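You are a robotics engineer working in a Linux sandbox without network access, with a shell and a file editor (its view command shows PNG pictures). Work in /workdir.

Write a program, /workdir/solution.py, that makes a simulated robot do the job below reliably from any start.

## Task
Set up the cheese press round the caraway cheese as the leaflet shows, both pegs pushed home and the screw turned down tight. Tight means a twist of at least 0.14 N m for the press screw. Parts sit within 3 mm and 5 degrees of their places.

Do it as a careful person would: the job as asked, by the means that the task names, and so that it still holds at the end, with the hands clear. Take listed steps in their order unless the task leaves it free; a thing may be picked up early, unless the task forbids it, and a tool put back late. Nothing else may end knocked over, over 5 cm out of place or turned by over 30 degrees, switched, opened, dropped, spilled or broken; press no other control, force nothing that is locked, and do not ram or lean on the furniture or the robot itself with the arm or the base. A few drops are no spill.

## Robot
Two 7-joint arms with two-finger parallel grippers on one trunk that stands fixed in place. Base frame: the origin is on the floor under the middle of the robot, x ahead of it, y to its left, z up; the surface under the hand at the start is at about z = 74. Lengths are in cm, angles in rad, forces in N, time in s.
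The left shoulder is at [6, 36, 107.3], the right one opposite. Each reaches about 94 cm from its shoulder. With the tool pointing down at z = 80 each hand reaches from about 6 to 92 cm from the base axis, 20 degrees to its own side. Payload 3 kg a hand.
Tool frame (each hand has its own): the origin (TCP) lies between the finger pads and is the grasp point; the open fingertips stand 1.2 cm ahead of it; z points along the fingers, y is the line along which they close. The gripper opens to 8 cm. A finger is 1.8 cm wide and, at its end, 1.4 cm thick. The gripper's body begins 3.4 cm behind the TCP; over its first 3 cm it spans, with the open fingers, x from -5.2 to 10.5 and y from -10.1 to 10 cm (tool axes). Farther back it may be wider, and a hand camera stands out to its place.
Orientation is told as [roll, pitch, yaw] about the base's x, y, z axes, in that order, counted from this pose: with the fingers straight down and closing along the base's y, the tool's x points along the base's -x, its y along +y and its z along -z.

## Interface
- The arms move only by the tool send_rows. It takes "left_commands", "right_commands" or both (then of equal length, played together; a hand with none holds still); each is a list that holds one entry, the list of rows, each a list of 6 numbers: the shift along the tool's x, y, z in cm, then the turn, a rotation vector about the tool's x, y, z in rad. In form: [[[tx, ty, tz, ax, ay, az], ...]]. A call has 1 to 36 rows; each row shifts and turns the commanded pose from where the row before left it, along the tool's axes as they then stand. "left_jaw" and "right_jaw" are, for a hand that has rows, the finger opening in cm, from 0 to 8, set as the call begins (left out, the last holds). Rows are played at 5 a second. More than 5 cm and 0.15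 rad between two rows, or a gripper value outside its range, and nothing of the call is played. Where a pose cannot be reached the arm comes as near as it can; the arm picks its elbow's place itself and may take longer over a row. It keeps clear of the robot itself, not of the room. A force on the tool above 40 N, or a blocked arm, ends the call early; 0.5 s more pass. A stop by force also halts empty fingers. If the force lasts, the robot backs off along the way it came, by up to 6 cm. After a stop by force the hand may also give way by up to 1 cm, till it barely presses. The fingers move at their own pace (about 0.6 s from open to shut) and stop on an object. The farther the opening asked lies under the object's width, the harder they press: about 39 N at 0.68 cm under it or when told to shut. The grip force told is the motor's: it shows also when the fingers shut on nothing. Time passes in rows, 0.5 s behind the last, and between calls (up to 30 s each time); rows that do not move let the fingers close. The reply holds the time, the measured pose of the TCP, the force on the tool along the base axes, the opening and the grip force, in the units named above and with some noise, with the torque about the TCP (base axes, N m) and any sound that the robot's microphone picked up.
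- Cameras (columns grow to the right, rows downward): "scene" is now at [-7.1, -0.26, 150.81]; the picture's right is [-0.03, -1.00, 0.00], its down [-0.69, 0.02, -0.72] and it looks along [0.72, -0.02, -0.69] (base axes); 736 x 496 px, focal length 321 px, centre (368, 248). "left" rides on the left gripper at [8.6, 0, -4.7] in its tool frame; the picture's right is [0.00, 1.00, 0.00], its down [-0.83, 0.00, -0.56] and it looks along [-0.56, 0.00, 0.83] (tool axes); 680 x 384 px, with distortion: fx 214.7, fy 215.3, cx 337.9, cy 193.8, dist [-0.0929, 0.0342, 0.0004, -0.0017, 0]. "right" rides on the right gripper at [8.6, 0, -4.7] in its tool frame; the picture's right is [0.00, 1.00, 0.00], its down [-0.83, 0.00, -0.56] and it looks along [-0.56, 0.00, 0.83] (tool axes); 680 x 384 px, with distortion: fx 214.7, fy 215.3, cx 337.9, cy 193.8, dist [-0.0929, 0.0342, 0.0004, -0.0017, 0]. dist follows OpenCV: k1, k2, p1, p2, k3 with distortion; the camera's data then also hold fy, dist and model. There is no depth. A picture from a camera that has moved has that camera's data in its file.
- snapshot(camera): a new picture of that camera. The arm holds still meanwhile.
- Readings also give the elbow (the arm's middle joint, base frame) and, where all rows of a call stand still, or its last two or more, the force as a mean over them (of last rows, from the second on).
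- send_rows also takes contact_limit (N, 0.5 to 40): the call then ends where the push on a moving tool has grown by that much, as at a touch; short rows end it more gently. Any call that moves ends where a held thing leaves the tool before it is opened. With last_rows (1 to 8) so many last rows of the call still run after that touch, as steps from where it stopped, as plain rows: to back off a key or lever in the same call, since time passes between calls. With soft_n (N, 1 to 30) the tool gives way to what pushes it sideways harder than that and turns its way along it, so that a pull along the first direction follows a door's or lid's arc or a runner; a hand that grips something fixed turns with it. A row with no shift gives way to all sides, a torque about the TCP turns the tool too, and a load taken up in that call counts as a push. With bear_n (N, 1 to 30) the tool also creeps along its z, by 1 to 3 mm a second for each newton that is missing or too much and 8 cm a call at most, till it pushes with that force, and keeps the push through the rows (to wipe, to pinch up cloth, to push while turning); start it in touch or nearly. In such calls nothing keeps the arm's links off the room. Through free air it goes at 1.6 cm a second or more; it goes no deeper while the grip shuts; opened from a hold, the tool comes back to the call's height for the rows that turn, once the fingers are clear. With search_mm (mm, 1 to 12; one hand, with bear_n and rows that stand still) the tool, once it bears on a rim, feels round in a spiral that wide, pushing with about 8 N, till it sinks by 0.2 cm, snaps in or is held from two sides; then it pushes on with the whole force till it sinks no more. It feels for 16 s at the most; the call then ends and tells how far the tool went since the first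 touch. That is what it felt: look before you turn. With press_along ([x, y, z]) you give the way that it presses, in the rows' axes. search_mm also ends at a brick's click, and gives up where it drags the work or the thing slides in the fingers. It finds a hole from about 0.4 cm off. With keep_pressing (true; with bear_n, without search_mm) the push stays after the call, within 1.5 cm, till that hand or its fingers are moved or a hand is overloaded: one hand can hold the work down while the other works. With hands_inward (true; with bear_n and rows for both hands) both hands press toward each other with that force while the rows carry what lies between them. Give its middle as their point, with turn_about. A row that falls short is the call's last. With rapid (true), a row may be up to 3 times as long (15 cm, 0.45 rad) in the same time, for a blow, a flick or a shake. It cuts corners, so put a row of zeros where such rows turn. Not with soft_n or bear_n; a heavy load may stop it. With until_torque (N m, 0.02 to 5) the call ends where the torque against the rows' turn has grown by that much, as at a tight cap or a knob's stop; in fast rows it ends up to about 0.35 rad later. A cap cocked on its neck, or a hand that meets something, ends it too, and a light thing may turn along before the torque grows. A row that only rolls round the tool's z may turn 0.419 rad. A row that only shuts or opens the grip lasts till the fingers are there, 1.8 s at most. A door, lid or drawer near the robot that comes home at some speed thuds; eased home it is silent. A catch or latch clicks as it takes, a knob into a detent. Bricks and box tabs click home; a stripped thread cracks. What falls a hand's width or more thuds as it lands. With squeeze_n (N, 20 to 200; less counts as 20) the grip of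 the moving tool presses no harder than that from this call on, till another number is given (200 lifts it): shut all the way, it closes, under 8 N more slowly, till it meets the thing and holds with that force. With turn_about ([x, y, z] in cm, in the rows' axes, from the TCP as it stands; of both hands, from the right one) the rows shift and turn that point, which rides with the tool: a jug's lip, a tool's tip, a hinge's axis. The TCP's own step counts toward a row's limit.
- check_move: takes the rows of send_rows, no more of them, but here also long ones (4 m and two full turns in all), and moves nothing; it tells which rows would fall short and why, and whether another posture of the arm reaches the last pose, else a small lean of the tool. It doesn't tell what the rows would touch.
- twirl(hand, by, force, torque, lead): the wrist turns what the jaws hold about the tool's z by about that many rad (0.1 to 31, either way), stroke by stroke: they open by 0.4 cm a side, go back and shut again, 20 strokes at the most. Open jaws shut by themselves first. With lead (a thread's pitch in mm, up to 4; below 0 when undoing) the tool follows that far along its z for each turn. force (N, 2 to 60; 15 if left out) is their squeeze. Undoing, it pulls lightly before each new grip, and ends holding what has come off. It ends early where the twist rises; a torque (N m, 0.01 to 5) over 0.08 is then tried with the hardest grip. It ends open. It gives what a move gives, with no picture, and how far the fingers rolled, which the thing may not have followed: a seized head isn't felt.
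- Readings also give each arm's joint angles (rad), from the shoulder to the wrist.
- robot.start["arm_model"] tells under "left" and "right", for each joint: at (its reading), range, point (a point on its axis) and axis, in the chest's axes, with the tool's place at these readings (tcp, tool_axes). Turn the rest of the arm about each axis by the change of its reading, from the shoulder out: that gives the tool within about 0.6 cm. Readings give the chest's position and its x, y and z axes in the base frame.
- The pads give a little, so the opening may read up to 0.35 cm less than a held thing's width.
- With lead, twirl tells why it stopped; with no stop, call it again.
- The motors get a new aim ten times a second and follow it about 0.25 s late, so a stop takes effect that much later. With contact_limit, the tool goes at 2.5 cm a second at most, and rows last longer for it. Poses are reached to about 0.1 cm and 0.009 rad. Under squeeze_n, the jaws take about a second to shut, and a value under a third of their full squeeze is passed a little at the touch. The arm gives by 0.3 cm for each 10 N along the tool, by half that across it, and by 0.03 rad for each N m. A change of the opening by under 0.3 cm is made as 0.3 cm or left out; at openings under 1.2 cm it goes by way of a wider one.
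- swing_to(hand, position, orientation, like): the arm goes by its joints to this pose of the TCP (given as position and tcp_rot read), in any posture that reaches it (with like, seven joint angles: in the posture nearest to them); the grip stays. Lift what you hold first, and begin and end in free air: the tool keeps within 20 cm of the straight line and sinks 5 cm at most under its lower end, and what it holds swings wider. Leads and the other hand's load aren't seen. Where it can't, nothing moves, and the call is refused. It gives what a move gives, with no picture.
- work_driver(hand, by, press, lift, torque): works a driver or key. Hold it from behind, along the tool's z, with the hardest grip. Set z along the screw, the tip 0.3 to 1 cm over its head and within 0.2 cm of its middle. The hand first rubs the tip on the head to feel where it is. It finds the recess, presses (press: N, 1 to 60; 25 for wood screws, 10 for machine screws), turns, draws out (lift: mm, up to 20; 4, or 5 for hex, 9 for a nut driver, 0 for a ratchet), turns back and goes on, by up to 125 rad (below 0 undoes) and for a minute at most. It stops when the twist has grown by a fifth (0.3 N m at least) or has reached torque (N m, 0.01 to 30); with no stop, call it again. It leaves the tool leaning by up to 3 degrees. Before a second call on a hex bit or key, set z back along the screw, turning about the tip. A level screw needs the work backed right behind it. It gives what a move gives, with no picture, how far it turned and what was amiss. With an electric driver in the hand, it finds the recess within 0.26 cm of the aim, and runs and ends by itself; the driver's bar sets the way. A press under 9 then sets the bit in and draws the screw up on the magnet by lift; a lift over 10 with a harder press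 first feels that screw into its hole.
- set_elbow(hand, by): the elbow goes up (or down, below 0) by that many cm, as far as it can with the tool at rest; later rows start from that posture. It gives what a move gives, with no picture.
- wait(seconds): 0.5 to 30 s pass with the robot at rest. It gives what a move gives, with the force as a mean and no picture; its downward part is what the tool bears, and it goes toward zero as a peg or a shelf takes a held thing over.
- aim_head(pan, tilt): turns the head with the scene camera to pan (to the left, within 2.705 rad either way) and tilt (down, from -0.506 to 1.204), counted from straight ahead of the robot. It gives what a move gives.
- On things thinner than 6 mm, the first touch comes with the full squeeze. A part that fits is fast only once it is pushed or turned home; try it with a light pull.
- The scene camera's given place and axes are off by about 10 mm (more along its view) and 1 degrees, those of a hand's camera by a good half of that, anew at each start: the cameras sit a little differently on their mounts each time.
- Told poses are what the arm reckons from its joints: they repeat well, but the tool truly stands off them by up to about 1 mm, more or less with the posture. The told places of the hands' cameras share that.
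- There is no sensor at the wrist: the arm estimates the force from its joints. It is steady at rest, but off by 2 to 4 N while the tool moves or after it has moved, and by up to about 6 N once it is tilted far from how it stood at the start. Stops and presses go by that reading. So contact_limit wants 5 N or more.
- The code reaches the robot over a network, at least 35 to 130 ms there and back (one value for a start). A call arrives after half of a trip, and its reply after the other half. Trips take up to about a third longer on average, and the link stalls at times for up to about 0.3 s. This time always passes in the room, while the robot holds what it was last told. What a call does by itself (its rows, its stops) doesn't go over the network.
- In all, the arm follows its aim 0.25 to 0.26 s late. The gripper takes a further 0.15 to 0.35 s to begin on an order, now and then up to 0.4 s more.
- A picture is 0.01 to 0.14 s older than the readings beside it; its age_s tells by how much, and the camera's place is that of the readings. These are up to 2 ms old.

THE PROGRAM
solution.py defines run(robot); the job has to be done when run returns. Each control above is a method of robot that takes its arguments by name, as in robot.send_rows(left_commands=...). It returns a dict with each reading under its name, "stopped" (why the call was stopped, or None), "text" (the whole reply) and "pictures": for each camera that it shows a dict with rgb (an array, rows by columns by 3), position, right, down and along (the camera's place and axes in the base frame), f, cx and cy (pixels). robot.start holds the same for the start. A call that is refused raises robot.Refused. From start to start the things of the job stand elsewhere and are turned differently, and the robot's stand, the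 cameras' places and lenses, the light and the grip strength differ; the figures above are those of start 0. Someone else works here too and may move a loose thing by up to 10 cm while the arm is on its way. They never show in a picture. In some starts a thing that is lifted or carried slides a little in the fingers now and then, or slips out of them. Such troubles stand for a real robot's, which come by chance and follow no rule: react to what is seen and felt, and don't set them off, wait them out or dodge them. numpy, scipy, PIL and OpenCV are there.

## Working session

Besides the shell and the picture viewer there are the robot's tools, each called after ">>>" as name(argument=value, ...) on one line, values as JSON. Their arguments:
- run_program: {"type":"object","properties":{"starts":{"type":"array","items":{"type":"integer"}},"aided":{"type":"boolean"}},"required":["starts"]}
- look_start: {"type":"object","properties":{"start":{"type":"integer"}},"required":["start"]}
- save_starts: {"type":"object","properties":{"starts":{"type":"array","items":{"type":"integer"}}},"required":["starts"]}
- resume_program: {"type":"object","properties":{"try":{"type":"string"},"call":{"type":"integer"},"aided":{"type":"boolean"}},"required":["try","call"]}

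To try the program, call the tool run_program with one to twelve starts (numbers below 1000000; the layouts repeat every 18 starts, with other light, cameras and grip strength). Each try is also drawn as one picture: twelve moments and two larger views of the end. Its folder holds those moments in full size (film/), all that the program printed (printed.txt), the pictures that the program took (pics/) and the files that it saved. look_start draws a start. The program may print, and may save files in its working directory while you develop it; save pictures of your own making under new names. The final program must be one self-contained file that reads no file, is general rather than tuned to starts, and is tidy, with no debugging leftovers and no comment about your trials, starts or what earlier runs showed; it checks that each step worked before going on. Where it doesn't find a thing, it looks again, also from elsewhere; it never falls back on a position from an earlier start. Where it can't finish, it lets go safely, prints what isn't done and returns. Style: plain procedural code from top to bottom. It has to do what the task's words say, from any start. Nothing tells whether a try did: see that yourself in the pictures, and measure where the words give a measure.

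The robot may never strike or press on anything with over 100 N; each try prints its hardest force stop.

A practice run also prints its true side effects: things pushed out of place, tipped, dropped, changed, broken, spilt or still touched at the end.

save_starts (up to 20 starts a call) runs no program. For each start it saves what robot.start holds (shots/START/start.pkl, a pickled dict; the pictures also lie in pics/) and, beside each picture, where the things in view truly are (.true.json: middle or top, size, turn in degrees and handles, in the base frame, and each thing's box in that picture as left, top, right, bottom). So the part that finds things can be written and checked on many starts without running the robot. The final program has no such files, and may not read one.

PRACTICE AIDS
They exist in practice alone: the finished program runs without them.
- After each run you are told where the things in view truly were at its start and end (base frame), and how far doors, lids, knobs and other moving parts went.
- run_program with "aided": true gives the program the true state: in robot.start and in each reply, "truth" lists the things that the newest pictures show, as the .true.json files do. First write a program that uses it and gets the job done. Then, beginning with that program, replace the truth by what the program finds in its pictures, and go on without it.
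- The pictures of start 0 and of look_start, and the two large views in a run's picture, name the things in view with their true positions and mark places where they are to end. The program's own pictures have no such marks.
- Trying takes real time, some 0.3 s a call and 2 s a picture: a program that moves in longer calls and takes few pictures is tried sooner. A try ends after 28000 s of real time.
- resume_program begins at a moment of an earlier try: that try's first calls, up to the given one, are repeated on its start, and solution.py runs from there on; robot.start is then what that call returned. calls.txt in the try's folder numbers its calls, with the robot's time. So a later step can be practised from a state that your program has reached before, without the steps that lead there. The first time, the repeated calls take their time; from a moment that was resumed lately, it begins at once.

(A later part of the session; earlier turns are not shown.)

View /workdir/runs/054_start144/film.png

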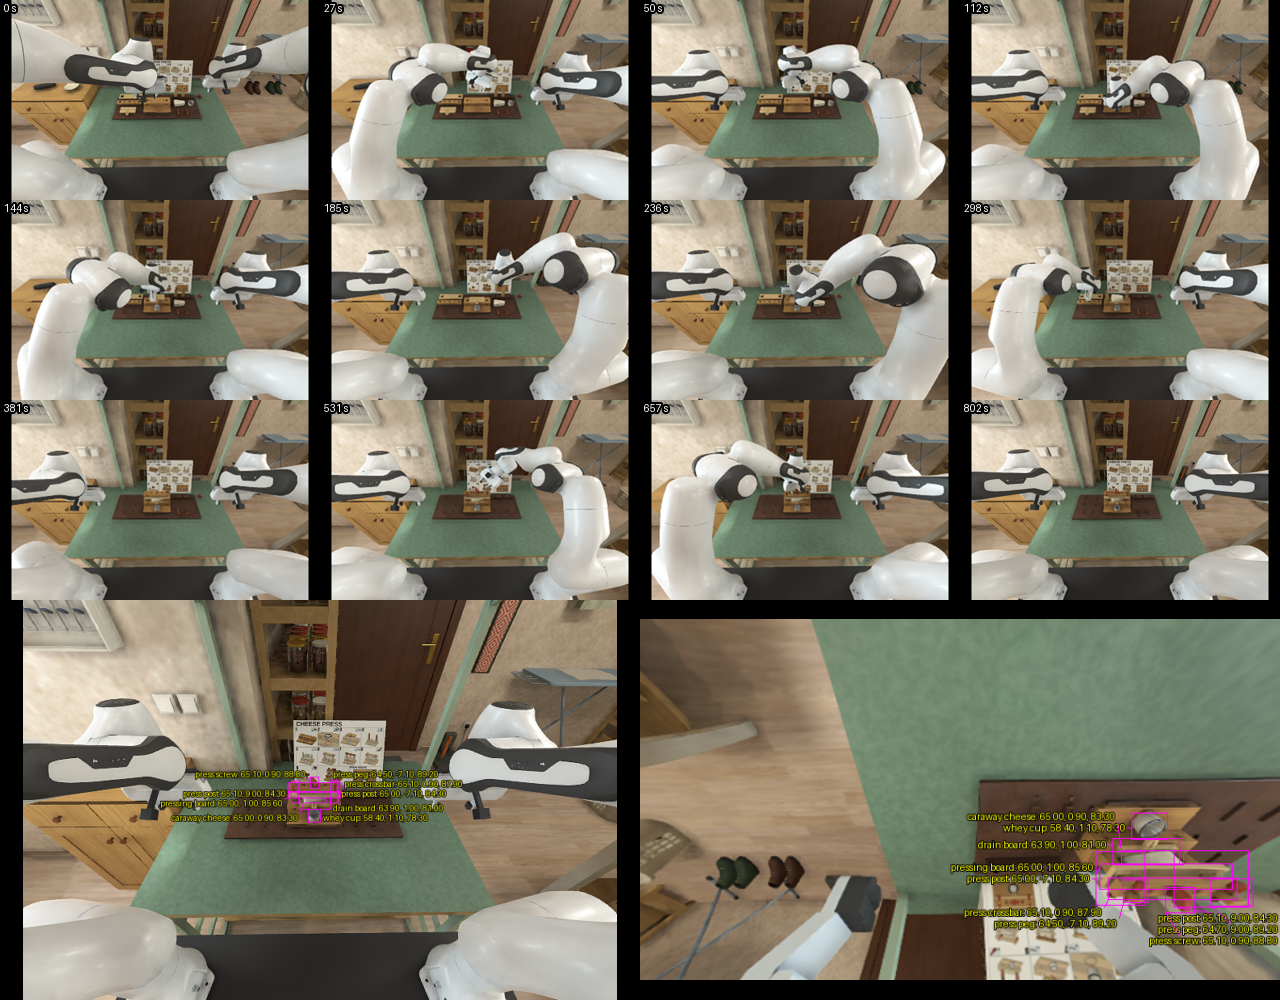

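```bash
cd /workdir; sed -n 420,800p solution.py
```

```text
    before, top, after = slope[rows, best - 1], slope[rows, best], slope[rows, best + 1]
    offset = offsets[best] + 0.25 * np.clip((before - after) / np.minimum(before - 2 * top + after, -1e-6), -2, 2)
    return Record(view=view, points=points, normals=normals, found=pixels + offset[:, None] * normals, offset=offset,
                  length=length, strength=np.clip((top - 3) / 12, 0, 1) * (merit.max(1) > 0),
                  blur=np.maximum(1, 14 / place(to_camera, points)[:, 2]))


def rates_about(T, points, rates):
    """From the rates at which measures change as their points shift: those for shifts and turns of the frame T."""
    own = rates @ T[:3, :3]
    return np.c_[own, np.cross(place(inv(T), points), own)]


def agreed(match):
    """How many pixels of the matched edges lie where they should."""
    return match.length @ (match.strength * np.exp(-0.5 * (match.offset / match.blur) ** 2))


def fit_pose(shape, T, views, others, spread, stages, centre=None, mounts=()):
    """The pose near T that suits the edges in the views. The cameras' mounts, if given, are turned about the TCPs to suit.

    The spread tells how far the pose may be off along and about the axes of centre, a frame that rides on the shape."""
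    centre = frame(shape.middle) if centre is None else centre
    prior = [T @ centre, *(inv(mounts[hand]) for hand in mounts)]
    stiffness = np.r_[np.asarray(spread, float), np.tile(MOUNT_SPREAD, len(mounts))] ** -2.0
    for sweep, reach in stages:
        matches = [m for m in (match_edges(v, shape, T, others, sweep, reach) for v in views) if m]
        for scale in (sweep + reach, reach, reach / 2, reach / 3):
            now = [T @ centre, *(inv(arms.mount[hand]) for hand in mounts)]
            H = np.diag(stiffness)
            g = stiffness * np.concatenate([untwist(inv(a) @ b) for a, b in zip(prior, now)])
            for m in matches:
                to_camera = inv(camera(m.view)) @ T
                local = place(to_camera, m.points)
                pixels = project(m.view, local)
                misfit = ((pixels - m.found) * m.normals).sum(1)
                rate = np.array([((project(m.view, local + 1e-3 * e) - pixels) * m.normals).sum(1)
                                 for e in (X, Y, Z)]).T / 1e-3
                J = np.hstack([rates_about(to_camera @ centre, local, rate)]
                              + [rates_about(U, local, rate) * (hand == m.view.hand) for hand, U in zip(mounts, now[1:])])
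                weight = 0.05 * m.strength * m.length / (1 + (misfit / scale) ** 2)
                H += J.T @ (J * weight[:, None])
                g += J.T @ (weight * misfit)
            step = -np.linalg.solve(H, g).reshape(-1, 6)
            T = T @ centre @ twist(step[0]) @ inv(centre)
            for hand, d in zip(mounts, step[1:]):
                arms.mount[hand] = inv(twist(d)) @ arms.mount[hand]
    return twist(untwist(T))


def fit_near(shape, T, view, others, spread, centre):
    """Fit a shape that is close to the camera, and judge it by its edges."""
    T = fit_pose(shape, T, [view], others, spread, [(10, 4), (3, 4), (0, 2)], centre)
    match = match_edges(view, shape, T, others, 0, 4)
    return Record(pose=T, support=agreed(match) / match.length.sum() if match else 0.0)


# ---------------------------------------------------------------- colours and the search for parts

SURE = 0.5  # the support from which a fit is believed
CELL, BATCH = 0.45, 50000


def tones(rgb):
    return np.log(np.asarray(rgb, np.float32) + 8) @ np.array([[20, 0, 0.8], [-20, -20, 0.8], [0, 20, 0.8]], np.float32)


def colours(view):
    """For each pixel, how surely it is wood, white or red, and whether it is clear of the fingers."""
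    if view.colours is None:
        pixels = tones(view.image * arms.balance[view.hand])
        apart = np.dstack([np.min([((pixels - t) ** 2).sum(2) for t in tones(group)], axis=0) for group in PALETTE])
        share = np.exp(apart.min(2, keepdims=True) - apart)
        share = np.dstack([share[..., :3] / share.sum(2, keepdims=True), np.ones_like(share[..., 0])])
        for shape, T in view.fingers:
            outline = cv2.convexHull(project(view, place(inv(camera(view)) @ T, shape.corners)).astype(np.int32))
            cv2.fillConvexPoly(share, outline, (0, 0, 0, 0))
        view.colours = share.astype(np.float16)
    return view.colours


def colour_field(views, low, high):
    """For each cell of the space between low and high, the share of the views that see each colour there."""
    cells = np.mgrid[tuple(slice(a, b, CELL) for a, b in zip(low, high))].astype(np.float32)
    points = cells.reshape(3, -1).T
    total = np.zeros((len(points), 4), np.float32)
    for view, first in product(views, range(0, len(points), BATCH)):
        local = place(inv(camera(view)), points[first:first + BATCH])
        pixels = project(view, local)
        seen = np.flatnonzero(in_picture(view, pixels) & (local[:, 2] > 2))
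        u, v = (pixels[seen] + 0.5).astype(int).T
        total[first + seen] += colours(view)[v, u] * (30 / norm(local[seen], axis=1, keepdims=True)) ** 4
    share = total[:, :3] / (total[:, 3:] + 0.03)
    return Record(low=np.array(low), points=points, share=share, size=cells.shape[1:])


def solid(bodies):
    """The bodies but for the fixtures, whose holes and hollows are not modelled."""
    return [body for body in bodies if body[0] is not FIXTURES]


def guesses(kind, field, others, count):
    """Poses at which the kind's shape fills a patch of its colour, found by random search and hill climbing."""
    share = field.share[:, kind.colour] ** 2
    unclaimed, seeds = share.copy(), np.flatnonzero(share > 0.1)
    unclaimed[seeds[within(field.points[seeds], solid(others), 0.15)]] = 0
    chance = unclaimed[seeds] ** 2 * within(field.points[seeds] - 1.8 * Z, others, 0)
    if not chance.any():
        return []
    random = np.random.default_rng(1)

    def read(values, probes, R, t, beyond):
        cells = (t[:, None] + (probes - kind.middle) @ R.transpose(0, 2, 1) - field.low) / CELL
        return map_coordinates(values.reshape(field.size), cells.reshape(-1, 3).T, order=1,
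                               mode=beyond).reshape(len(t), -1)

    def score(R, t):
        sideways = (1 - (R[:, 2] @ kind.outward.T) ** 2) ** 2
        return (read(unclaimed, kind.core, R, t, "constant").mean(1)
                - 0.7 * np.average(read(share, kind.halo, R, t, "nearest"), 1, sideways))

    def shaken(R, spread):
        return Rotation.from_rotvec(random.normal(size=(len(R), 3)) * spread).as_matrix() @ R

    rests = np.array([rest[:3, :3] for rest in kind.rests])
    R = shaken(rests[random.integers(len(rests), size=10000)], [0, 0, 9])
    core = (kind.core - kind.middle) @ R.transpose(0, 2, 1)
    low_points = core[np.arange(len(R)), (core[..., 2] + 1.5 * random.normal(size=core.shape[:2])).argmin(1)]
    t = field.points[random.choice(seeds, len(R), p=chance / chance.sum())] - low_points
    order = np.argsort(-np.concatenate([score(*batch) for batch in zip(np.split(R, 20), np.split(t, 20))]))
    best = order[np.sort(np.unique(np.round(t[order] / 1.5), axis=0, return_index=True)[1])][:150]
    R, t = R[best], t[best]
    value = score(R, t)
    for stride in np.geomspace(0.9, 0.1, 120):
        new_R = shaken(R, stride / kind.shape.radius * np.array([kind.sway, kind.sway, 1.5]))
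        new_t = t + stride * random.normal(size=t.shape) * 0.6
        new_value = score(new_R, new_t)
        better = new_value > value
        R[better], t[better], value[better] = new_R[better], new_t[better], new_value[better]
    found = []
    for i in np.argsort(-value):
        T = frame(t[i], R[i]) @ frame(-kind.middle)
        crowded = sum(norm(place(U, kind.middle) - t[i]) < 4 for U in found) >= 3
        if value[i] > 0.4 * value.max() and not crowded and all(apart(kind, T, U) > 1.2 for U in found):
            found.append(T)
    return found[:count]


def apart(kind, T, U):
    """How far the corners of a part lie apart at two poses, at most."""
    corners = kind.shape.corners
    return min(norm(place(T @ S, corners) - place(U, corners), axis=1).max() for S in kind.turns)


def likest(kind, T, U):
    """Of the poses that are as good as T, the one that is least turned from U."""
    return min((T @ S for S in kind.turns), key=lambda T: norm(T - U))


def evidence(kind, T, views, others):
    """How many pixels of a part's edges the views should show and the share that they do show,
    how much of the part is in sight, and how its colour suits."""
    borne_out = seen = coloured = bare = 0.0
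    core = place(T, kind.core)
    for view in views:
        match = match_edges(view, kind.shape, T, others, 0, 2.5)
        inside = core[in_sight(view, core, others)]
        if match and len(inside):
            u, v = (project(view, place(inv(camera(view)), inside)) + 0.5).astype(int).T
            seen, bare = seen + match.length.sum(), bare + len(inside) / len(core) / len(views)
            borne_out += agreed(match)
            coloured += match.length.sum() * colours(view)[v, u, kind.colour].mean(dtype=float)
    return Record(seen=seen, bare=bare, edges=borne_out / max(seen, 1), colour=coloured / max(seen, 1))


def support(kind, T, views, others):
    """How well the views bear out a part at this pose, from 0 to 1."""
    found, overlap = evidence(kind, T, views, others), within(place(T, kind.core), solid(others), 0).mean()
    return found.edges * found.colour * min(found.bare / 0.5, 1) * np.clip(2.2 - 3.5 * overlap, 0, 1)


def nearest_views(views, point, count=6):
    return sorted(views, key=lambda view: norm(camera(view)[:3, 3] - point))[:count]


def tried(kind, T, views, others):
    near = nearest_views(views, place(T, kind.middle))
    T = fit_pose(kind.shape, T, near, others, kind.spread, [(6, 3), (2, 3), (0, 2)])
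    return Record(pose=T, support=support(kind, T, near, others))


def refitted(kind, T, views, others):
    """Fit a part whose pose is nearly known, and judge it by its edges alone. A peg can stand askew in its hole."""
    askew = 3 if kind.shape is PEG else 1
    T = fit_pose(kind.shape, T, views, others, 0.15 * kind.spread * [1, 1, 1, askew, askew, 1], [(5, 3), (1, 3), (0, 2)])
    return Record(pose=T, support=evidence(kind, T, views, others).edges)


def best_of(results):
    return max(results, key=lambda result: result.support, default=Record(pose=None, support=0.0))


def levelled(kind, T):
    """The pose turned about the part's middle into the nearest way that it can lie."""
    middle, ups = place(T, kind.middle), [(T @ S @ inv(rest))[:3, 2] for rest in kind.rests for S in kind.turns]
    up = max(ups, key=lambda up: up[2])
    return frame(middle) @ turn(unit(np.cross(up, Z)), angle_between(up, Z)) @ frame(-middle) @ T


def polished(kind, T, views, others):
    """Fit from this pose, and from those that are easily taken for it, till nothing better turns up."""
    best, before = tried(kind, T, views, others), -1
    while best.support > before + 0.03:
        before = best.support
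        starts = [best.pose @ like for like in kind.likes] + [shift(z=z) @ best.pose for z in (-1.3, -0.6, 0.6)]
        if apart(kind, level := levelled(kind, best.pose), best.pose) > 0.3:
            starts += [shift(z=z) @ level for z in (-0.5, 0, 0.7, 1.4)]
        best = best_of([best] + [tried(kind, T, views, others) for T in starts])
    return best


def search(kind, field, views, others):
    """The best supported pose of a part of this kind. Patches that turn out to be something else are passed over."""
    best, passed = best_of([]), []
    for _ in range(3):
        poses = guesses(kind, field, others + passed, 7)
        found = sorted((tried(kind, T, views, others) for T in poses), key=lambda result: -result.support)
        best = best_of([best] + [polished(kind, result.pose, views, others) for result in found[:3]
                                 if result.support > 0.6 * found[0].support])
        if best.support > SURE:
            break
        passed += [(kind.shape, T) for T in poses]
    return best


# ---------------------------------------------------------------- arms


def call(control, **arguments):
    try:
        reply = getattr(arms.robot, control)(**arguments)
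    except arms.robot.Refused as refusal:
        raise Mishap(f"{control} was refused: {refusal}") from refusal
    if "left_position" in reply:
        arms.reading = reply
    return reply


def tool(hand):
    rotation = Rotation.from_euler("xyz", arms.reading[hand + "_tcp_rot"]).as_matrix()
    return frame(arms.reading[hand + "_position"], rotation) @ DOWN


def opening(hand):
    return arms.reading[hand + "_width"]


def wrist_axes(hand, position, pointing):
    """The two directions across the tool: in the arm's plane, and out of it."""
    outward = unit(np.cross(pointing, np.cross(Z, position - FLANGE * pointing - SHOULDER[hand])))
    return outward, np.cross(pointing, outward)


def posed(hand, position, pointing, spin):
    """The tool pose whose wrist stands turned by spin from the arm's plane."""
    outward, across = wrist_axes(hand, position, pointing)
    x = np.sin(spin) * across - np.cos(spin) * outward
    return frame(position, np.c_[x, np.cross(pointing, x), pointing])


def spin_of(hand, T):
    outward, across = wrist_axes(hand, T[..., :3, 3], T[..., :3, 2])
    spin = np.arctan2(dot(T[..., :3, 0], across), -dot(T[..., :3, 0], outward))
    return MID_SPIN[hand] + wrap(spin - MID_SPIN[hand])


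def posture(hand, T):
    """For one pose or many, with the elbow up: the stretch that the arm has left, the forearm's roll,
    and by how much that roll adds to the wrist's spin."""
    position, pointing = T[..., :3, 3], T[..., :3, 2]
    outward, across = wrist_axes(hand, position, pointing)
    offset = outward
    for _ in range(3):
        wrist = position - FLANGE * pointing - WRIST_OFFSET * offset - SHOULDER[hand]
        span, level = norm(wrist, axis=-1, keepdims=True), unit(wrist * [1, 1, 0])
        bend = np.arccos(np.clip((span ** 2 + FOREARM ** 2 - UPPER_ARM ** 2) / (2 * span * FOREARM), -1, 1))
        pitch = np.arcsin(wrist[..., 2:] / span) - bend - FOREARM_CRANK
        hinge = unit(np.cross(pointing, np.cos(pitch) * level + np.sin(pitch) * Z))
        offset = np.cross(hinge, pointing)
    return (UPPER_ARM + FOREARM - span[..., 0], np.arccos(np.clip(dot(hinge, np.cross(level, Z)), -1, 1)),
            np.arctan2(dot(offset, across), dot(offset, outward)))


def stretch_left(hand, T):
    return posture(hand, T)[0]


def reach_margin(hand, T):
    """Room to the arm's limits, for one pose or many: cm of stretch, or tenths of a radian at the wrist."""
    (stretch, forearm_roll, added), spin = posture(hand, T), spin_of(hand, T) - MID_SPIN[hand]
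    wrist = [2.45 - forearm_roll, HALF_SPIN - abs(spin), HALF_SPIN - abs(spin + added)]
    return np.min([stretch, MOST_FOLD - stretch, *10 * np.array(wrist)], axis=0)


def within_reach(hand, T):
    while stretch_left(hand, T) < 1.0:
        T = frame(0.5 * unit(SHOULDER[hand] - T[:3, 3])) @ T
    return T


def path(hand, a, b, step):
    """Poses from a (left out) to b, turning the way that the wrist allows."""
    spins = spin_of(hand, a), spin_of(hand, b)

    def at(t):
        blend = a + t * (b - a)
        return posed(hand, blend[:3, 3], unit(blend[:3, 2]), spins[0] + t * (spins[1] - spins[0]))

    swing = max(norm(untwist(inv(at(t)) @ at(t + 0.1))[3:]) for t in np.arange(10) / 10)
    count = max(1, int(np.ceil(max(norm(b[:3, 3] - a[:3, 3]) / step, 10 * swing / 0.13))))
    return [at((i + 1) / count) for i in range(count)]


def rows_through(poses):
    return [untwist(inv(a) @ b).tolist() for a, b in zip(poses, poses[1:])]


def send(hand, rows, jaw=None, **options):
    if jaw is not None:
        options[hand + "_jaw"] = float(np.clip(jaw, 0, 8))
    for first in range(0, len(rows), 36):
        reply = call("send_rows", **{hand + "_commands": [rows[first:first + 36]]}, **options)
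        if reply["stopped"]:
            break
    return reply


def move(hand, *goals, step=3.0, **options):
    """Go in straight lines through the goals. True if nothing stopped the hand."""
    poses = [tool(hand)]
    for goal in goals:
        poses += path(hand, poses[-1], goal, step)
    return not send(hand, rows_through(poses), **options)["stopped"]


def go(hand, *goals, **options):
    if not move(hand, *goals, **options):
        raise Mishap(f"the {hand} hand was stopped: {arms.reading['stopped']}")
    if norm(tool(hand)[:3, 3] - goals[-1][:3, 3]) > 0.7:
        raise Mishap(f"the {hand} hand fell short")


def set_jaws(hand, width, **options):
    send(hand, [[0.0] * 6] * 2, width, **options)


# ---------------------------------------------------------------- choosing grips

STAND_OFF, LIFT = 6.0, 4 * Z
world = Record(bench=None, base=None, things=[], steps=[], hold=None)


def body(thing):
    return thing.kind.shape, thing.pose


def bodies(but=None):
    known = [body(thing) for thing in world.things if thing is not but and thing.pose is not None]
    return [(shape, world.bench) for shape in (BOARD, FIXTURES, TABLE)] + known


def press_parts(but=None):
    return [world.base] + [step.thing for step in world.steps if step.begun and step.thing is not but]


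def make_stop(thing, grips, pose, way_out, variants=PLAIN):
    """A pose at which the part is to be taken or left, with the cost of each hand, grip and variant there."""
    turn_round = 0.4 if thing.kind.colour == WOOD else 0.0
    turns, skews, extras = map(np.array, zip(*[(S @ spin, skew, extra + turn_round * (S is not SAME))
                                               for S in thing.kind.turns for spin, skew, extra in variants]))
    tools = pose @ turns @ np.array([grip.pose for grip in grips])[:, None] @ skews
```

>>> run_program(starts=[150,151,152,153,154,155])

```text
start 150: the program ran to its end; ended at 1000 s after 504 calls; force stops 0; side effects: none; picture: runs/055_start150/film.png
truly, at the start (base frame, cm): whey cup middle [75.0, -28.0, 76.7], turned -90.0 degrees; drain board middle [66.4, 24.5, 76.6], turned -90.0 degrees; press post middle [83.0, -15.5, 81.7], turned -90.0 degrees; press post middle [83.0, -22.0, 81.7], turned -90.0 degrees; caraway cheese middle [75.0, -18.0, 76.9], turned -90.0 degrees; pressing board middle [83.5, 24.5, 76.6], turned -90.0 degrees; press crossbar middle [76.0, 24.5, 76.9], turned -90.0 degrees; press peg middle [65.5, -16.0, 76.8], turned -90.0 degrees; press peg middle [65.5, -23.0, 76.8], turned -90.0 degrees; press screw middle [85.3, -36.1, 75.3], turned 55.0 degrees; cheese press base middle [71.9, 1.0, 78.2], turned -90.0 degrees; dark work board middle [74.0, 1.0, 75.9], turned -90.0 degrees
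truly, at the end (base frame, cm): whey cup middle [68.2, 1.0, 78.3], turned 174.0 degrees; drain board middle [73.9, 1.1, 81.0], turned -90.0 degrees; press post middle [75.1, 9.0, 84.3], turned -91.0 degrees; press post middle [74.9, -7.0, 84.3], turned -91.0 degrees; caraway cheese middle [75.0, 0.9, 83.3], turned -90.0 degrees; pressing board middle [75.1, 1.1, 85.6], turned -91.0 degrees; press crossbar middle [75.0, 1.0, 87.9], turned -91.0 degrees; press peg middle [74.6, 9.0, 89.2], turned -91.0 degrees; press peg middle [74.4, -7.0, 89.2], turned -91.0 degrees; press screw middle [75.0, 1.0, 88.8], turned 92.0 degrees
truly, parts that move: work kitchen light switch turns from 0 (shut) to 14 (open) degrees: 14 at the start, 14 to 14 on the way, 14 at the end; hall light switch turns from 0 (shut) to 14 (open) degrees: 14 at the start, 14 to 14 on the way, 14 at the end
cheese: the cheese is not where it was
screw: turned down with a twist of 0.59 N m
The press is set up and tight.

start 151: the program ran to its end; ended at 952 s after 506 calls; force stops 0; side effects: none; picture: runs/055_start151/film.png
truly, at the start (base frame, cm): whey cup middle [65.0, -13.0, 76.7], turned -90.0 degrees; drain board middle [56.4, 39.5, 76.6], turned -90.0 degrees; press post middle [73.0, -0.5, 81.7], turned -90.0 degrees; press post middle [73.0, -7.0, 81.7], turned -90.0 degrees; caraway cheese middle [65.0, -3.0, 76.9], turned -90.0 degrees; pressing board middle [73.5, 39.5, 76.6], turned -90.0 degrees; press crossbar middle [66.0, 39.5, 76.9], turned -90.0 degrees; press peg middle [55.5, -1.0, 76.8], turned -90.0 degrees; press peg middle [55.5, -8.0, 76.8], turned -90.0 degrees; press screw middle [72.1, -21.4, 75.3], turned -4.0 degrees; cheese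 press base middle [61.9, 16.0, 78.2], turned -90.0 degrees; dark work board middle [64.0, 16.0, 75.9], turned -90.0 degrees; cheese press leaflet middle [91.4, 7.4, 87.3], turned -90.0 degrees
truly, at the end (base frame, cm): whey cup middle [58.3, 16.0, 78.3], turned -45.0 degrees; drain board middle [64.0, 16.0, 81.0], turned -90.0 degrees; press post middle [65.1, 23.9, 84.3], turned -90.0 degrees; press post middle [64.9, 7.9, 84.3], turned -90.0 degrees; caraway cheese middle [65.1, 16.0, 83.3], turned -90.0 degrees; pressing board middle [65.0, 16.0, 85.6], turned -91.0 degrees; press crossbar middle [65.0, 15.9, 87.9], turned -91.0 degrees; press peg middle [64.6, 24.0, 89.2], turned -92.0 degrees; press peg middle [64.5, 7.9, 89.2], turned -92.0 degrees; press screw middle [65.0, 15.9, 88.8], turned 89.0 degrees; cheese press base middle [61.9, 16.0, 78.2], turned -90.0 degrees; dark work board middle [64.0, 16.0, 75.9], turned -90.0 degrees
truly, parts that move: work kitchen light switch turns from 0 (shut) to 14 (open) degrees: 14 at the start, 14 to 14 on the way, 14 at the end; hall light switch turns from 0 (shut) to 14 (open) degrees: 14 at the start, 14 to 14 on the way, 14 at the end
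cup: the cup is not where it was
screw: turned down with a twist of 0.73 N m
The press is set up and tight.

start 152: the program ran to its end; ended at 768 s after 415 calls; force stops 0; side effects: none; picture: runs/055_start152/film.png
truly, at the start (base frame, cm): whey cup middle [74.1, -33.8, 75.5], turned -73.0 degrees; drain board middle [61.4, 29.5, 76.6], turned -90.0 degrees; press post middle [78.0, -10.5, 81.7], turned -90.0 degrees; press post middle [78.0, -17.0, 81.7], turned -90.0 degrees; caraway cheese middle [70.0, -13.0, 76.9], turned -90.0 degrees; pressing board middle [78.5, 29.5, 76.6], turned -90.0 degrees; press crossbar middle [71.0, 29.5, 76.9], turned -90.0 degrees; press peg middle [60.5, -11.0, 76.8], turned -90.0 degrees; press peg middle [60.5, -18.0, 76.8], turned -90.0 degrees; press screw middle [78.0, -24.0, 77.8], turned 0.0 degrees; cheese press base middle [66.9, 6.0, 78.2], turned -90.0 degrees; dark work board middle [69.0, 6.0, 75.9], turned -90.0 degrees
truly, at the end (base frame, cm): whey cup middle [63.2, 6.1, 78.3], turned 178.0 degrees; drain board middle [69.0, 6.0, 81.0], turned -90.0 degrees; press post middle [70.1, 14.0, 84.3], turned -90.0 degrees; press post middle [69.9, -2.0, 84.3], turned -90.0 degrees; caraway cheese middle [70.0, 6.1, 83.3], turned -91.0 degrees; pressing board middle [70.0, 5.9, 85.6], turned -91.0 degrees; press crossbar middle [70.0, 6.0, 87.9], turned -91.0 degrees; press peg middle [69.6, 13.9, 89.2], turned -89.0 degrees; press peg middle [69.3, -2.0, 89.2], turned -93.0 degrees; press screw middle [70.0, 6.0, 88.8], turned 89.0 degrees
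screw: turned down with a twist of 0.73 N m
The press is set up and tight.

start 153: the program ran to its end; ended at 926 s after 492 calls; force stops 0; side effects: none; picture: runs/055_start153/film.png
truly, at the start (base frame, cm): whey cup middle [76.3, -32.8, 75.5], turned 26.0 degrees; drain board middle [61.4, 29.5, 76.6], turned -90.0 degrees; press post middle [78.0, -10.5, 81.7], turned -90.0 degrees; press post middle [78.0, -17.0, 81.7], turned -90.0 degrees; caraway cheese middle [70.0, -13.0, 76.9], turned -90.0 degrees; pressing board middle [78.5, 29.5, 76.6], turned -90.0 degrees; press crossbar middle [71.0, 29.5, 76.9], turned -90.0 degrees; press peg middle [60.5, -11.0, 76.8], turned -90.0 degrees; press peg middle [60.5, -18.0, 76.8], turned -90.0 degrees; press screw middle [80.8, -21.6, 77.8], turned 158.0 degrees; cheese press base middle [66.9, 6.0, 78.2], turned -90.0 degrees; dark work board middle [69.0, 6.0, 75.9], turned -90.0 degrees
truly, at the end (base frame, cm): whey cup middle [63.4, 6.1, 78.3], turned -93.0 degrees; drain board middle [69.0, 6.1, 81.0], turned -90.0 degrees; press post middle [70.1, 14.0, 84.3], turned -90.0 degrees; press post middle [69.9, -2.0, 84.3], turned -90.0 degrees; caraway cheese middle [70.0, 5.9, 83.3], turned -90.0 degrees; pressing board middle [70.1, 6.1, 85.6], turned -91.0 degrees; press crossbar middle [70.0, 6.0, 87.9], turned -91.0 degrees; press peg middle [69.6, 13.9, 89.2], turned -87.0 degrees; press peg middle [69.4, -2.1, 89.2], turned -91.0 degrees; press screw middle [70.0, 6.0, 88.8], turned -91.0 degrees
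truly, parts that move: hall light switch turns from 0 (shut) to 14 (open) degrees: 14 at the start, 14 to 14 on the way, 14 at the end
drain board: the left hand was stopped: stopped in row 5 (left hand): the held thing left the tool; the commanded pose is now the measured one
crossbar: the left hand was stopped: stopped in row 3 (left hand): the held thing left the tool; the commanded pose is now the measured one
crossbar: the left hand was stopped: stopped in row 5 (left hand): the held thing left the tool; the commanded pose is now the measured one
screw: turned down with a twist of 0.69 N m
The press is set up and tight.

start 154: the program ran to its end; ended at 869 s after 443 calls; force stops 0; side effects: none; picture: runs/055_start154/film.png
truly, at the start (base frame, cm): whey cup middle [82.9, -36.4, 75.5], turned 54.0 degrees; drain board middle [66.4, 24.5, 76.6], turned -90.0 degrees; press post middle [83.0, -15.5, 81.7], turned -90.0 degrees; press post middle [83.0, -22.0, 81.7], turned -90.0 degrees; caraway cheese middle [75.0, -18.0, 76.9], turned -90.0 degrees; pressing board middle [83.5, 24.5, 76.6], turned -90.0 degrees; press crossbar middle [76.0, 24.5, 76.9], turned -90.0 degrees; press peg middle [65.5, -16.0, 76.8], turned -90.0 degrees; press peg middle [65.5, -23.0, 76.8], turned -90.0 degrees; press screw middle [74.4, -37.0, 75.3], turned 38.0 degrees; cheese press base middle [71.9, 1.0, 78.2], turned -90.0 degrees; dark work board middle [74.0, 1.0, 75.9], turned -90.0 degrees
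truly, at the end (base frame, cm): whey cup middle [68.4, 1.0, 78.3], turned 102.0 degrees; drain board middle [74.0, 1.1, 81.0], turned -90.0 degrees; press post middle [75.1, 9.0, 84.3], turned -90.0 degrees; press post middle [74.9, -7.0, 84.3], turned -90.0 degrees; caraway cheese middle [75.1, 0.9, 83.3], turned -90.0 degrees; pressing board middle [75.0, 1.0, 85.6], turned -91.0 degrees; press crossbar middle [75.0, 1.0, 87.9], turned -90.0 degrees; press peg middle [74.5, 9.0, 89.2], turned -90.0 degrees; press peg middle [74.6, -7.0, 89.2], turned -90.0 degrees; press screw middle [75.0, 1.0, 88.8], turned 88.0 degrees
truly, parts that move: work kitchen light switch turns from 0 (shut) to 14 (open) degrees: 14 at the start, 14 to 14 on the way, 14 at the end
screw: turned down with a twist of 0.65 N m
The press is set up and tight.

start 155: the program ran to its end; ended at 821 s after 439 calls; force stops 0; side effects: none; picture: runs/055_start155/film.png
truly, at the start (base frame, cm): whey cup middle [65.0, -18.0, 76.7], turned -90.0 degrees; drain board middle [56.4, 34.5, 76.6], turned -90.0 degrees; press post middle [73.0, -5.5, 81.7], turned -90.0 degrees; press post middle [73.0, -12.0, 81.7], turned -90.0 degrees; caraway cheese middle [65.0, -8.0, 76.9], turned -90.0 degrees; pressing board middle [73.5, 34.5, 76.6], turned -90.0 degrees; press crossbar middle [66.0, 34.5, 76.9], turned -90.0 degrees; press peg middle [55.5, -6.0, 76.8], turned -90.0 degrees; press peg middle [55.5, -13.0, 76.8], turned -90.0 degrees; press screw middle [70.7, -28.0, 75.3], turned 95.0 degrees; cheese press base middle [61.9, 11.0, 78.2], turned -90.0 degrees; dark work board middle [64.0, 11.0, 75.9], turned -90.0 degrees; cheese press leaflet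 middle [91.6, 2.8, 87.3], turned -89.0 degrees
truly, at the end (base frame, cm): whey cup middle [58.3, 11.0, 78.3], turned -135.0 degrees; drain board middle [64.0, 11.0, 81.0], turned -90.0 degrees; press post middle [65.1, 18.9, 84.3], turned -90.0 degrees; press post middle [64.9, 2.9, 84.3], turned -90.0 degrees; caraway cheese middle [65.2, 11.0, 83.3], turned -90.0 degrees; pressing board middle [65.0, 11.0, 85.6], turned -90.0 degrees; press crossbar middle [65.0, 10.8, 87.9], turned -91.0 degrees; press peg middle [64.6, 18.9, 89.2], turned -89.0 degrees; press peg middle [64.4, 2.9, 89.2], turned -91.0 degrees; press screw middle [65.0, 10.8, 88.8], turned 91.0 degrees; cheese press base middle [61.9, 11.0, 78.2], turned -90.0 degrees
truly, parts that move: work kitchen light switch turns from 0 (shut) to 14 (open) degrees: 14 at the start, 14 to 14 on the way, 14 at the end; hall light switch turns from 0 (shut) to 14 (open) degrees: 14 at the start, 14 to 14 on the way, 14 at the end
screw: turned down with a twist of 0.60 N m
The press is set up and tight.
```

```bash
cd /workdir; ls runs/055_start153 | head -20; ls runs/055_start153/film | tail -5; sed -n 800,1130p solution.py
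```

```text
calls.txt
film
film.png
pics
printed.txt
solution.py
07_395s.png
08_496s.png
09_613s.png
10_844s.png
11_926s.png
    tools = pose @ turns @ np.array([grip.pose for grip in grips])[:, None] @ skews
    lowest = (tools[..., 2, :3] @ np.array([grip.outline.T for grip in grips])).min(2) + tools[..., 2, 3]
    tilt = np.arccos(np.clip(-tools[..., 2, 2], -1, 1))
    passed = (tools, tools @ shift(z=-STAND_OFF), frame(way_out) @ tools)
    reach = np.array([np.min([reach_margin(hand, T) for T in passed], axis=0) for hand in HANDS])
    possible = (reach > 0.5) & (tilt < 1.4) & (lowest > place(world.bench, -1.1 * Z)[2])
    aside = np.array([abs(tools[..., 1, 3] - SHOULDER[hand][1]) for hand in HANDS])
    cost = tilt ** 2 + 1 / np.maximum(reach, 0.5) + 0.005 * aside + extras
    return Record(way_out=way_out, tools=tools, checked=np.zeros(tilt.shape, bool), cost=np.where(possible, cost, np.inf))


def room_for(thing, T, width, way_out):
    """How near the hand comes to other things on its ways to and from T."""
    room, standing = 1.0, bodies(thing)
    for U in [T @ shift(z=-back) for back in (0, 2, 4, STAND_OFF)] + [frame(way_out * k) @ T for k in (0.4, 1)]:
        if room > 0.1:
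            room = min(gap(fingers_at(U, width), standing, room), gap([(PALM, U)], standing) - 0.3)
    return room


def out_of_sight(thing, grip, T):
    """The share of the held part that other things hide from the camera, with the tool at T."""
    return hidden(place(T, MOUNT[:3, 3]), place(T @ inv(grip.pose), thing.kind.core), bodies(thing), -0.3).mean()


def best_carry(thing, grips, own_cost, start, end):
    """The cheapest way to take the part at one stop and leave it at another."""
    while True:
        total = own_cost + start.cost.min(2) + end.cost.min(2)
        h, g = np.unravel_index(total.argmin(), total.shape)
        chosen = [(stop, stop.cost[h, g].argmin()) for stop in (start, end)]
        unchecked = [(stop, v) for stop, v in chosen if not stop.checked[g, v]]
        if np.isinf(total[h, g]) or not unchecked:
            take, leave = (stop.tools[g, v] for stop, v in chosen)
            return Record(cost=total[h, g], hand=HANDS[h], grip=grips[g], take=inv(thing.pose) @ take,
                          goal=leave @ inv(grips[g].pose), way_out=end.way_out)
        for stop, v in unchecked:
            room = room_for(thing, stop.tools[g, v], grips[g].width + PLAYS[-1], stop.way_out)
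            unseen = out_of_sight(thing, grips[g], frame(stop.way_out) @ stop.tools[g, v])
            stop.cost[:, g, v] += 0.1 / room + 3 * unseen if room > 0.1 else np.inf
            stop.checked[g, v] = True


def free_spot(thing):
    """A spot on the table, before the work board, where the part can be put down."""
    spots = [place(world.bench, (-24, y, -1.2)) for y in (-8, 4, -20, 16)]
    return max(spots, key=lambda p: min(14, *(norm(T[:2, 3] - p[:2]) for _, T in bodies(thing))))


def rest_stops(thing, grips):
    """The ways to lay the part on the free spot."""
    spot, stops = free_spot(thing), []
    for rest, yaw in product(thing.kind.steady, np.arange(12) * np.pi / 6):
        T = turn(Z, yaw) @ rest @ frame(-thing.kind.middle)
        stops.append(make_stop(thing, grips, frame(spot - Z * place(T, thing.kind.shape.corners)[:, 2].min()) @ T, 2 * Z))
    return stops


def blindness(grip):
    """The cost of a poor view of the part's lower end, which has to be aimed."""
    eye = grip.pose @ MOUNT
    if angle_between(-eye[:3, 3], eye[:3, 2]) > 0.68:
        return 4.0
    return 0.04 / max(np.sin(angle_between(eye[:3, 3], Z)) ** 4, 0.01)


def plan_carry(thing, way_up, goal, way_out):
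    """The first carry on the cheapest way to the goal: straight there, or by way of one or two rests on the table."""
    grips = thing.kind.grips
    plain = np.array([grip.cost + sum(np.exp(-norm(grip.pose - T)) for T in thing.failed) for grip in grips])
    aimed = plain + [blindness(grip) for grip in grips]
    start = make_stop(thing, grips, thing.pose, way_up, thing.kind.takings)
    end = make_stop(thing, grips, likest(thing.kind, goal, thing.pose), way_out, thing.kind.leavings)
    routes = [[best_carry(thing, grips, aimed, start, end)]]
    if routes[0][0].cost > 3.3:
        legs = [(rest, best_carry(thing, grips, plain, start, rest), best_carry(thing, grips, aimed, rest, end))
                for rest in rest_stops(thing, grips)]
        routes += [[first, last] for _, first, last in legs]
        if all(np.isinf(carry.cost + route[0].cost) for route in routes for carry in route[-1:]):
            routes += [[first, best_carry(thing, grips, plain, a, b), last] for (a, first, _), (b, _, last)
                       in product(legs, legs) if np.isfinite(first.cost + last.cost)]
    route = min(routes, key=lambda route: sum(carry.cost + 0.5 for carry in route))
    route[0].final = len(route) == 1
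    return route[0] if all(np.isfinite(carry.cost) for carry in route) else None


# ---------------------------------------------------------------- getting about and looking

TABLE_TOP = 74.0
ROUND = [(-1.1, 0.5), (0, 0.25), (1.1, 0.5), (0, 0.9)]


def travel(hand, goal, jaw=None, hold=None):
    """Go up, across and down to the goal, as low as clears everything. The other hand is parked first."""
    other = HANDS[hand == "left"]
    if goal is not PARKED[hand] and norm(tool(other) - PARKED[other]) > 1:
        travel(other, PARKED[other])
    start, width, standing = tool(hand), max(opening(hand), jaw or 0), bodies(hold and hold.thing)

    def clear(T):
        return gap(hand_at(T, width) + ([(hold.thing.kind.shape, T @ hold.pose)] if hold else []), standing) >= 1.5

    for height in np.arange(min(start[2, 3], goal[2, 3]), TABLE_TOP + 45, 1.5):
        up, over = (T if T[2, 3] >= height else within_reach(hand, shift(z=height - T[2, 3]) @ T) for T in (start, goal))
        if all(clear(T) for T in [up, over, *path(hand, up, over, 2.0)]):
            break
    if up is not start:
        go(hand, up, step=2.0)
    go(hand, over, jaw=jaw)
    if abs(arms.reading[hand + "_joint angles"][2]) > 0.5:
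        call("set_elbow", hand=hand, by=30)
    if over is not goal:
        go(hand, goal, step=0.5, contact_limit=10)


def snapshot(hand):
    return make_view(hand, call("snapshot", camera=hand)["pictures"][hand])


def look(hand, target, ways, nearest=25):
    """Pictures of a point. Each way is an angle round it, counted from the arm's side, and a lean from straight above."""
    views = []
    for round_by, lean in ways:
        aim = frame(target) @ turn(Z, heading(target - SHOULDER[hand]) + round_by) @ turn(Y, -lean) @ DOWN
        for back in range(nearest, 45, 2):
            T = within_reach(hand, aim @ turn(Z, np.pi / 2) @ shift(z=-back) @ inv(MOUNT))
            if reach_margin(hand, T) > 0 and gap(hand_at(T, 8), bodies(), 3) >= 3:
                with suppress(Mishap):
                    travel(hand, T, jaw=8)
                views.append(snapshot(hand))
                break
    return views


def nearer_hand(point):
    return min(HANDS, key=lambda hand: norm(point - SHOULDER[hand]))


def mount_by_pads(views):
    """Where a camera sits on its hand, by the look of the wide open fingers in the mean of its pictures."""
    view, fits = Record(**vars(views[0])), []
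    view.image, view.tool, view.fingers = np.mean([view.image for view in views], axis=0), SAME, []
    for offset in sorted(product(np.arange(-2, 2.1, 0.5), repeat=3), key=norm):
        fits.append(fit_near(PADS, frame(offset), view, [], (0.5, 0.5, 0.5, 0.01, 0.01, 0.01), camera(view)))
        if fits[-1].support > 0.88:
            break
    return inv(best_of(fits).pose) @ camera(view)


def find_base(views):
    """The base, standing on the work board with its low step toward the robot. Also fits the cameras' mounts."""
    kind, board_top = KINDS["base"], TABLE_TOP + 1.2
    arms.mount = {hand: MOUNT for hand in HANDS}
    mounts = arms.mount = {hand: mount_by_pads([view for view in views if view.hand == hand]) for hand in HANDS}
    field = colour_field(views, (35, -45, board_top - 0.7), (95, 45, board_top + 6.3))
    found = []
    for guess in guesses(kind, field, [(TABLE, shift(65, 0, board_top + 0.8))], 7):
        middle, yaw = place(guess, kind.middle), np.arctan(np.tan(heading(guess[:3, 0])))
        for x, y in ((0, 0), (2, 0), (-2, 0), (0, 2), (0, -2)):
            arms.mount = dict(mounts)
            T = shift(middle[0] + x, middle[1] + y, board_top) @ turn(Z, yaw) @ shift(*-kind.middle[:2])
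            T = fit_pose(BASE, T, views, [(FIXTURES, T)], (2, 2, 0.5, 0.0005, 0.0005, 0.2),
                         [(14, 3), (8, 3), (3, 3), (0, 2), (0, 2)], mounts=mounts)
            found.append(Record(pose=T, mount=arms.mount, support=support(kind, T, views, [(FIXTURES, T)])))
            if found[-1].support < 0.2 or found[-1].support > 0.75:
                break
    best = best_of(found)
    if best.support < 0.3:
        return False
    arms.mount, world.bench, world.base.pose = best.mount, best.pose, best.pose
    return True


def balance_colours(views):
    for hand in HANDS:
        wood = place(world.base.pose, KINDS["base"].core)
        seen = [sample(view.image, project(view, place(inv(camera(view)), wood))[None])[0][in_sight(view, wood, [])]
                for view in views if view.hand == hand]
        arms.balance[hand] = BASE_COLOUR / np.median(np.vstack(seen), axis=0)
    for view in views:
        view.colours = None


def look_all_over():
    views = []
    for hand in HANDS:
        views += look(hand, place(world.bench, (-2, 0, 3)), ROUND[::-1])
        views += look(hand, place(world.bench, (1, 24 * SIDE[hand], 3)), ROUND[:3], 27)
    return views


def find_loose_things(views):
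    """Search the views for the leaflet, which leans away from the work board, and for all that is not in the press."""
    low = world.bench[:3, 3] + (-35, -52, -1.2)
    field, strip = colour_field(views, low, low + (57, 104, 16)), colour_field(views, low + 44 * X, low + (65, 104, 1.2))
    loose = [thing for thing in world.things if thing not in press_parts()]
    for thing in loose:
        thing.pose = None
    for thing in loose:
        result = search(thing.kind, strip if thing.name == "leaflet" else field, views, bodies())
        thing.pose, thing.sure = result.pose, result.support > SURE
        if thing.name == "leaflet" and result.pose is not None and result.pose[:3, 0] @ world.bench[:3, 0] < 0:
            thing.pose = result.pose @ turn(Z, np.pi)


def survey():
    """Find the base from afar, look all over the work board with both hands, and find the parts in those pictures."""
    views = []
    for hand in HANDS:
        go(hand, shift(z=3) @ tool(hand), PARKED[hand], jaw=8)
    for x, y in ((45, 12), (55, 22), (35, 4)):
        for hand in HANDS:
            go(hand, shift(x, y * SIDE[hand], TABLE_TOP + 30) @ DOWN)
            views.append(snapshot(hand))
            go(hand, PARKED[hand])
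        if find_base(views):
            break
    else:
        raise Stuck("the base of the press is not to be seen")
    views += look_all_over()
    if not find_base([view for view in views if norm(camera(view)[1, 3] - world.bench[1, 3]) < 20]):
        raise Stuck("the base of the press is not where it seemed to be")
    balance_colours(views)
    find_loose_things(views)


def find(thing):
    """Look for a part anew: round the place where it was last, and then all over the table."""
    places = [place(world.bench, (x, y, 2)) for x in (-20, 4) for y in (-30, 0, 30)]
    if thing.pose is not None:
        last = place(thing.pose, thing.kind.middle)
        places = [last, *sorted(places, key=lambda point: norm(point - last))]
    others = bodies(thing)
    for point in places:
        views = look(nearer_hand(point), point, ROUND)
        field = colour_field(views, (*point[:2] - 20, world.bench[2, 3] - 1.2), (*point[:2] + 20, world.bench[2, 3] + 19))
        found = [search(thing.kind, field, views, others)]
        if thing.pose is not None:
            found.append(polished(thing.kind, thing.pose, views, others))
        best = best_of(found)
        if best.support > 0.3 and norm(place(best.pose, thing.kind.middle) - point) > 5:
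            point = place(best.pose, thing.kind.middle)
            best = polished(thing.kind, best.pose, look(nearer_hand(point), point, ROUND), others)
        if best.support > 0.9 * SURE:
            if thing.pose is None or apart(thing.kind, best.pose, thing.pose) > 1:
                thing.failed = []
            thing.pose, thing.sure = best.pose, True
            return
    raise Mishap(f"the {thing.name} is not to be seen")


# ---------------------------------------------------------------- handling a part

TOUCH = 6.0
HELD_SPREAD = (0.5, 0.05, 0.5, 0.02, 0.2, 0.02)
SLIDES = ([shift(x=a) for a in (-1, -0.4, 0.4, 1)] + [shift(z=a) for a in (-0.4, 0.4, 0.9)]
          + [turn(Y, a) for a in (-0.3, -0.12, 0.12, 0.3)] + [turn(axis, a) for axis in (X, Z) for a in (-0.1, 0.1)])
SAGS, MOST_SLIDE = (1.3, 1.9, 2.5), 1.0


def widest_opening(thing, T, width):
    """The opening about a part that leaves the fingers most room."""
    rooms = [min(room_for(thing, T, width + play, 0 * Z), 0.3) for play in PLAYS]
    return width + next(play for play, room in zip(PLAYS, rooms) if room > max(rooms) - 0.03)


def confirm(thing, hand):
    """Measure the part from where the hand is, and make sure that it is still in its place."""
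    views, others = [snapshot(hand)], bodies(thing)
    T = fit_pose(thing.kind.shape, thing.pose, views, others, 0.15 * thing.kind.spread, [(6, 3), (2, 3), (0, 2)])
    needed = SURE if len(thing.failed) < 2 else 0.6 * SURE
    if support(thing.kind, T, views, others) < needed or apart(thing.kind, T, thing.pose) > 0.8:
        raise Mishap(f"the {thing.name} is not where it was")
    thing.pose = T


def approach(thing, carry):
    T = thing.pose @ carry.take
    travel(carry.hand, T @ shift(z=-STAND_OFF), widest_opening(thing, T, carry.grip.width))


def grasp(thing, carry):
    """Take the part as planned, from the end of the approach."""
    hand, width, T = carry.hand, carry.grip.width, thing.pose @ carry.take
    if not move(hand, T @ shift(z=-3.5), T, step=0.5, contact_limit=TOUCH):
        move(hand, T, step=0.25, contact_limit=TOUCH)  # the force reading can set off a stop by itself
    if norm(tool(hand)[:3, 3] - T[:3, 3]) > 0.35:
        raise Mishap(f"the fingers met something on their way to the {thing.name}")
    set_jaws(hand, 0, squeeze_n=20 if thing.kind.colour == WHITE else 200)
    if abs(opening(hand) - width + 0.1) > 0.5:
        raise Mishap(f"the fingers did not close on the {thing.name}")
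    x, _, z = place(inv(tool(hand)), T[:3, 3])
    world.hold = Record(hand=hand, thing=thing, pose=shift(x, 0, z) @ inv(carry.grip.pose), width=opening(hand))
    return world.hold


def still_held(hold):
    return opening(hold.hand) > hold.width - 0.7


def measure_hold(hold):
    """See how the part lies in the fingers. The result is the picture."""
    view, kind, others = snapshot(hold.hand), hold.thing.kind, bodies(hold.thing)
    if not still_held(hold):
        raise Mishap(f"the {hold.thing.name} slipped out")
    if evidence(kind, view.tool @ hold.pose, [view], others).seen < 20:
        return view

    def fitted(start):
        T = fit_pose(kind.shape, view.tool @ start, [view], others, HELD_SPREAD, [(6, 4), (2, 3), (0, 2)], centre=inv(start))
        return Record(pose=inv(view.tool) @ T, support=evidence(kind, T, [view], others).edges)

    best, slides = fitted(hold.pose), SLIDES + [frame(-sag * Z @ view.tool[:3, :3]) for sag in SAGS]
    while (other := best_of([fitted(slide @ best.pose) for slide in slides])).support > best.support + 0.04:
        best = other
    if best.support < 0.8 * SURE:
        raise Mishap(f"the {hold.thing.name} can't be made out in the fingers")
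    hold.pose = best.pose
    return view


def drift(view, thing, T):
    """The small step from where the press is thought to be to where this picture shows it. The thing is at T."""
    press, others = joined([body(part) for part in press_parts(thing)]), [(FIXTURES, world.bench), (thing.kind.shape, T)]
    return fit_pose(press, SAME, [view], others, (0.08, 0.08, 0.08, 0.003, 0.003, 0.003), [(2, 3), (0, 2), (0, 2)])


def line_up(hold, goal, way_out):
    """Bring the part exactly before its goal. The result is the tool's pose with the part at the goal."""
    for _ in range(4):
        view = measure_hold(hold)
```

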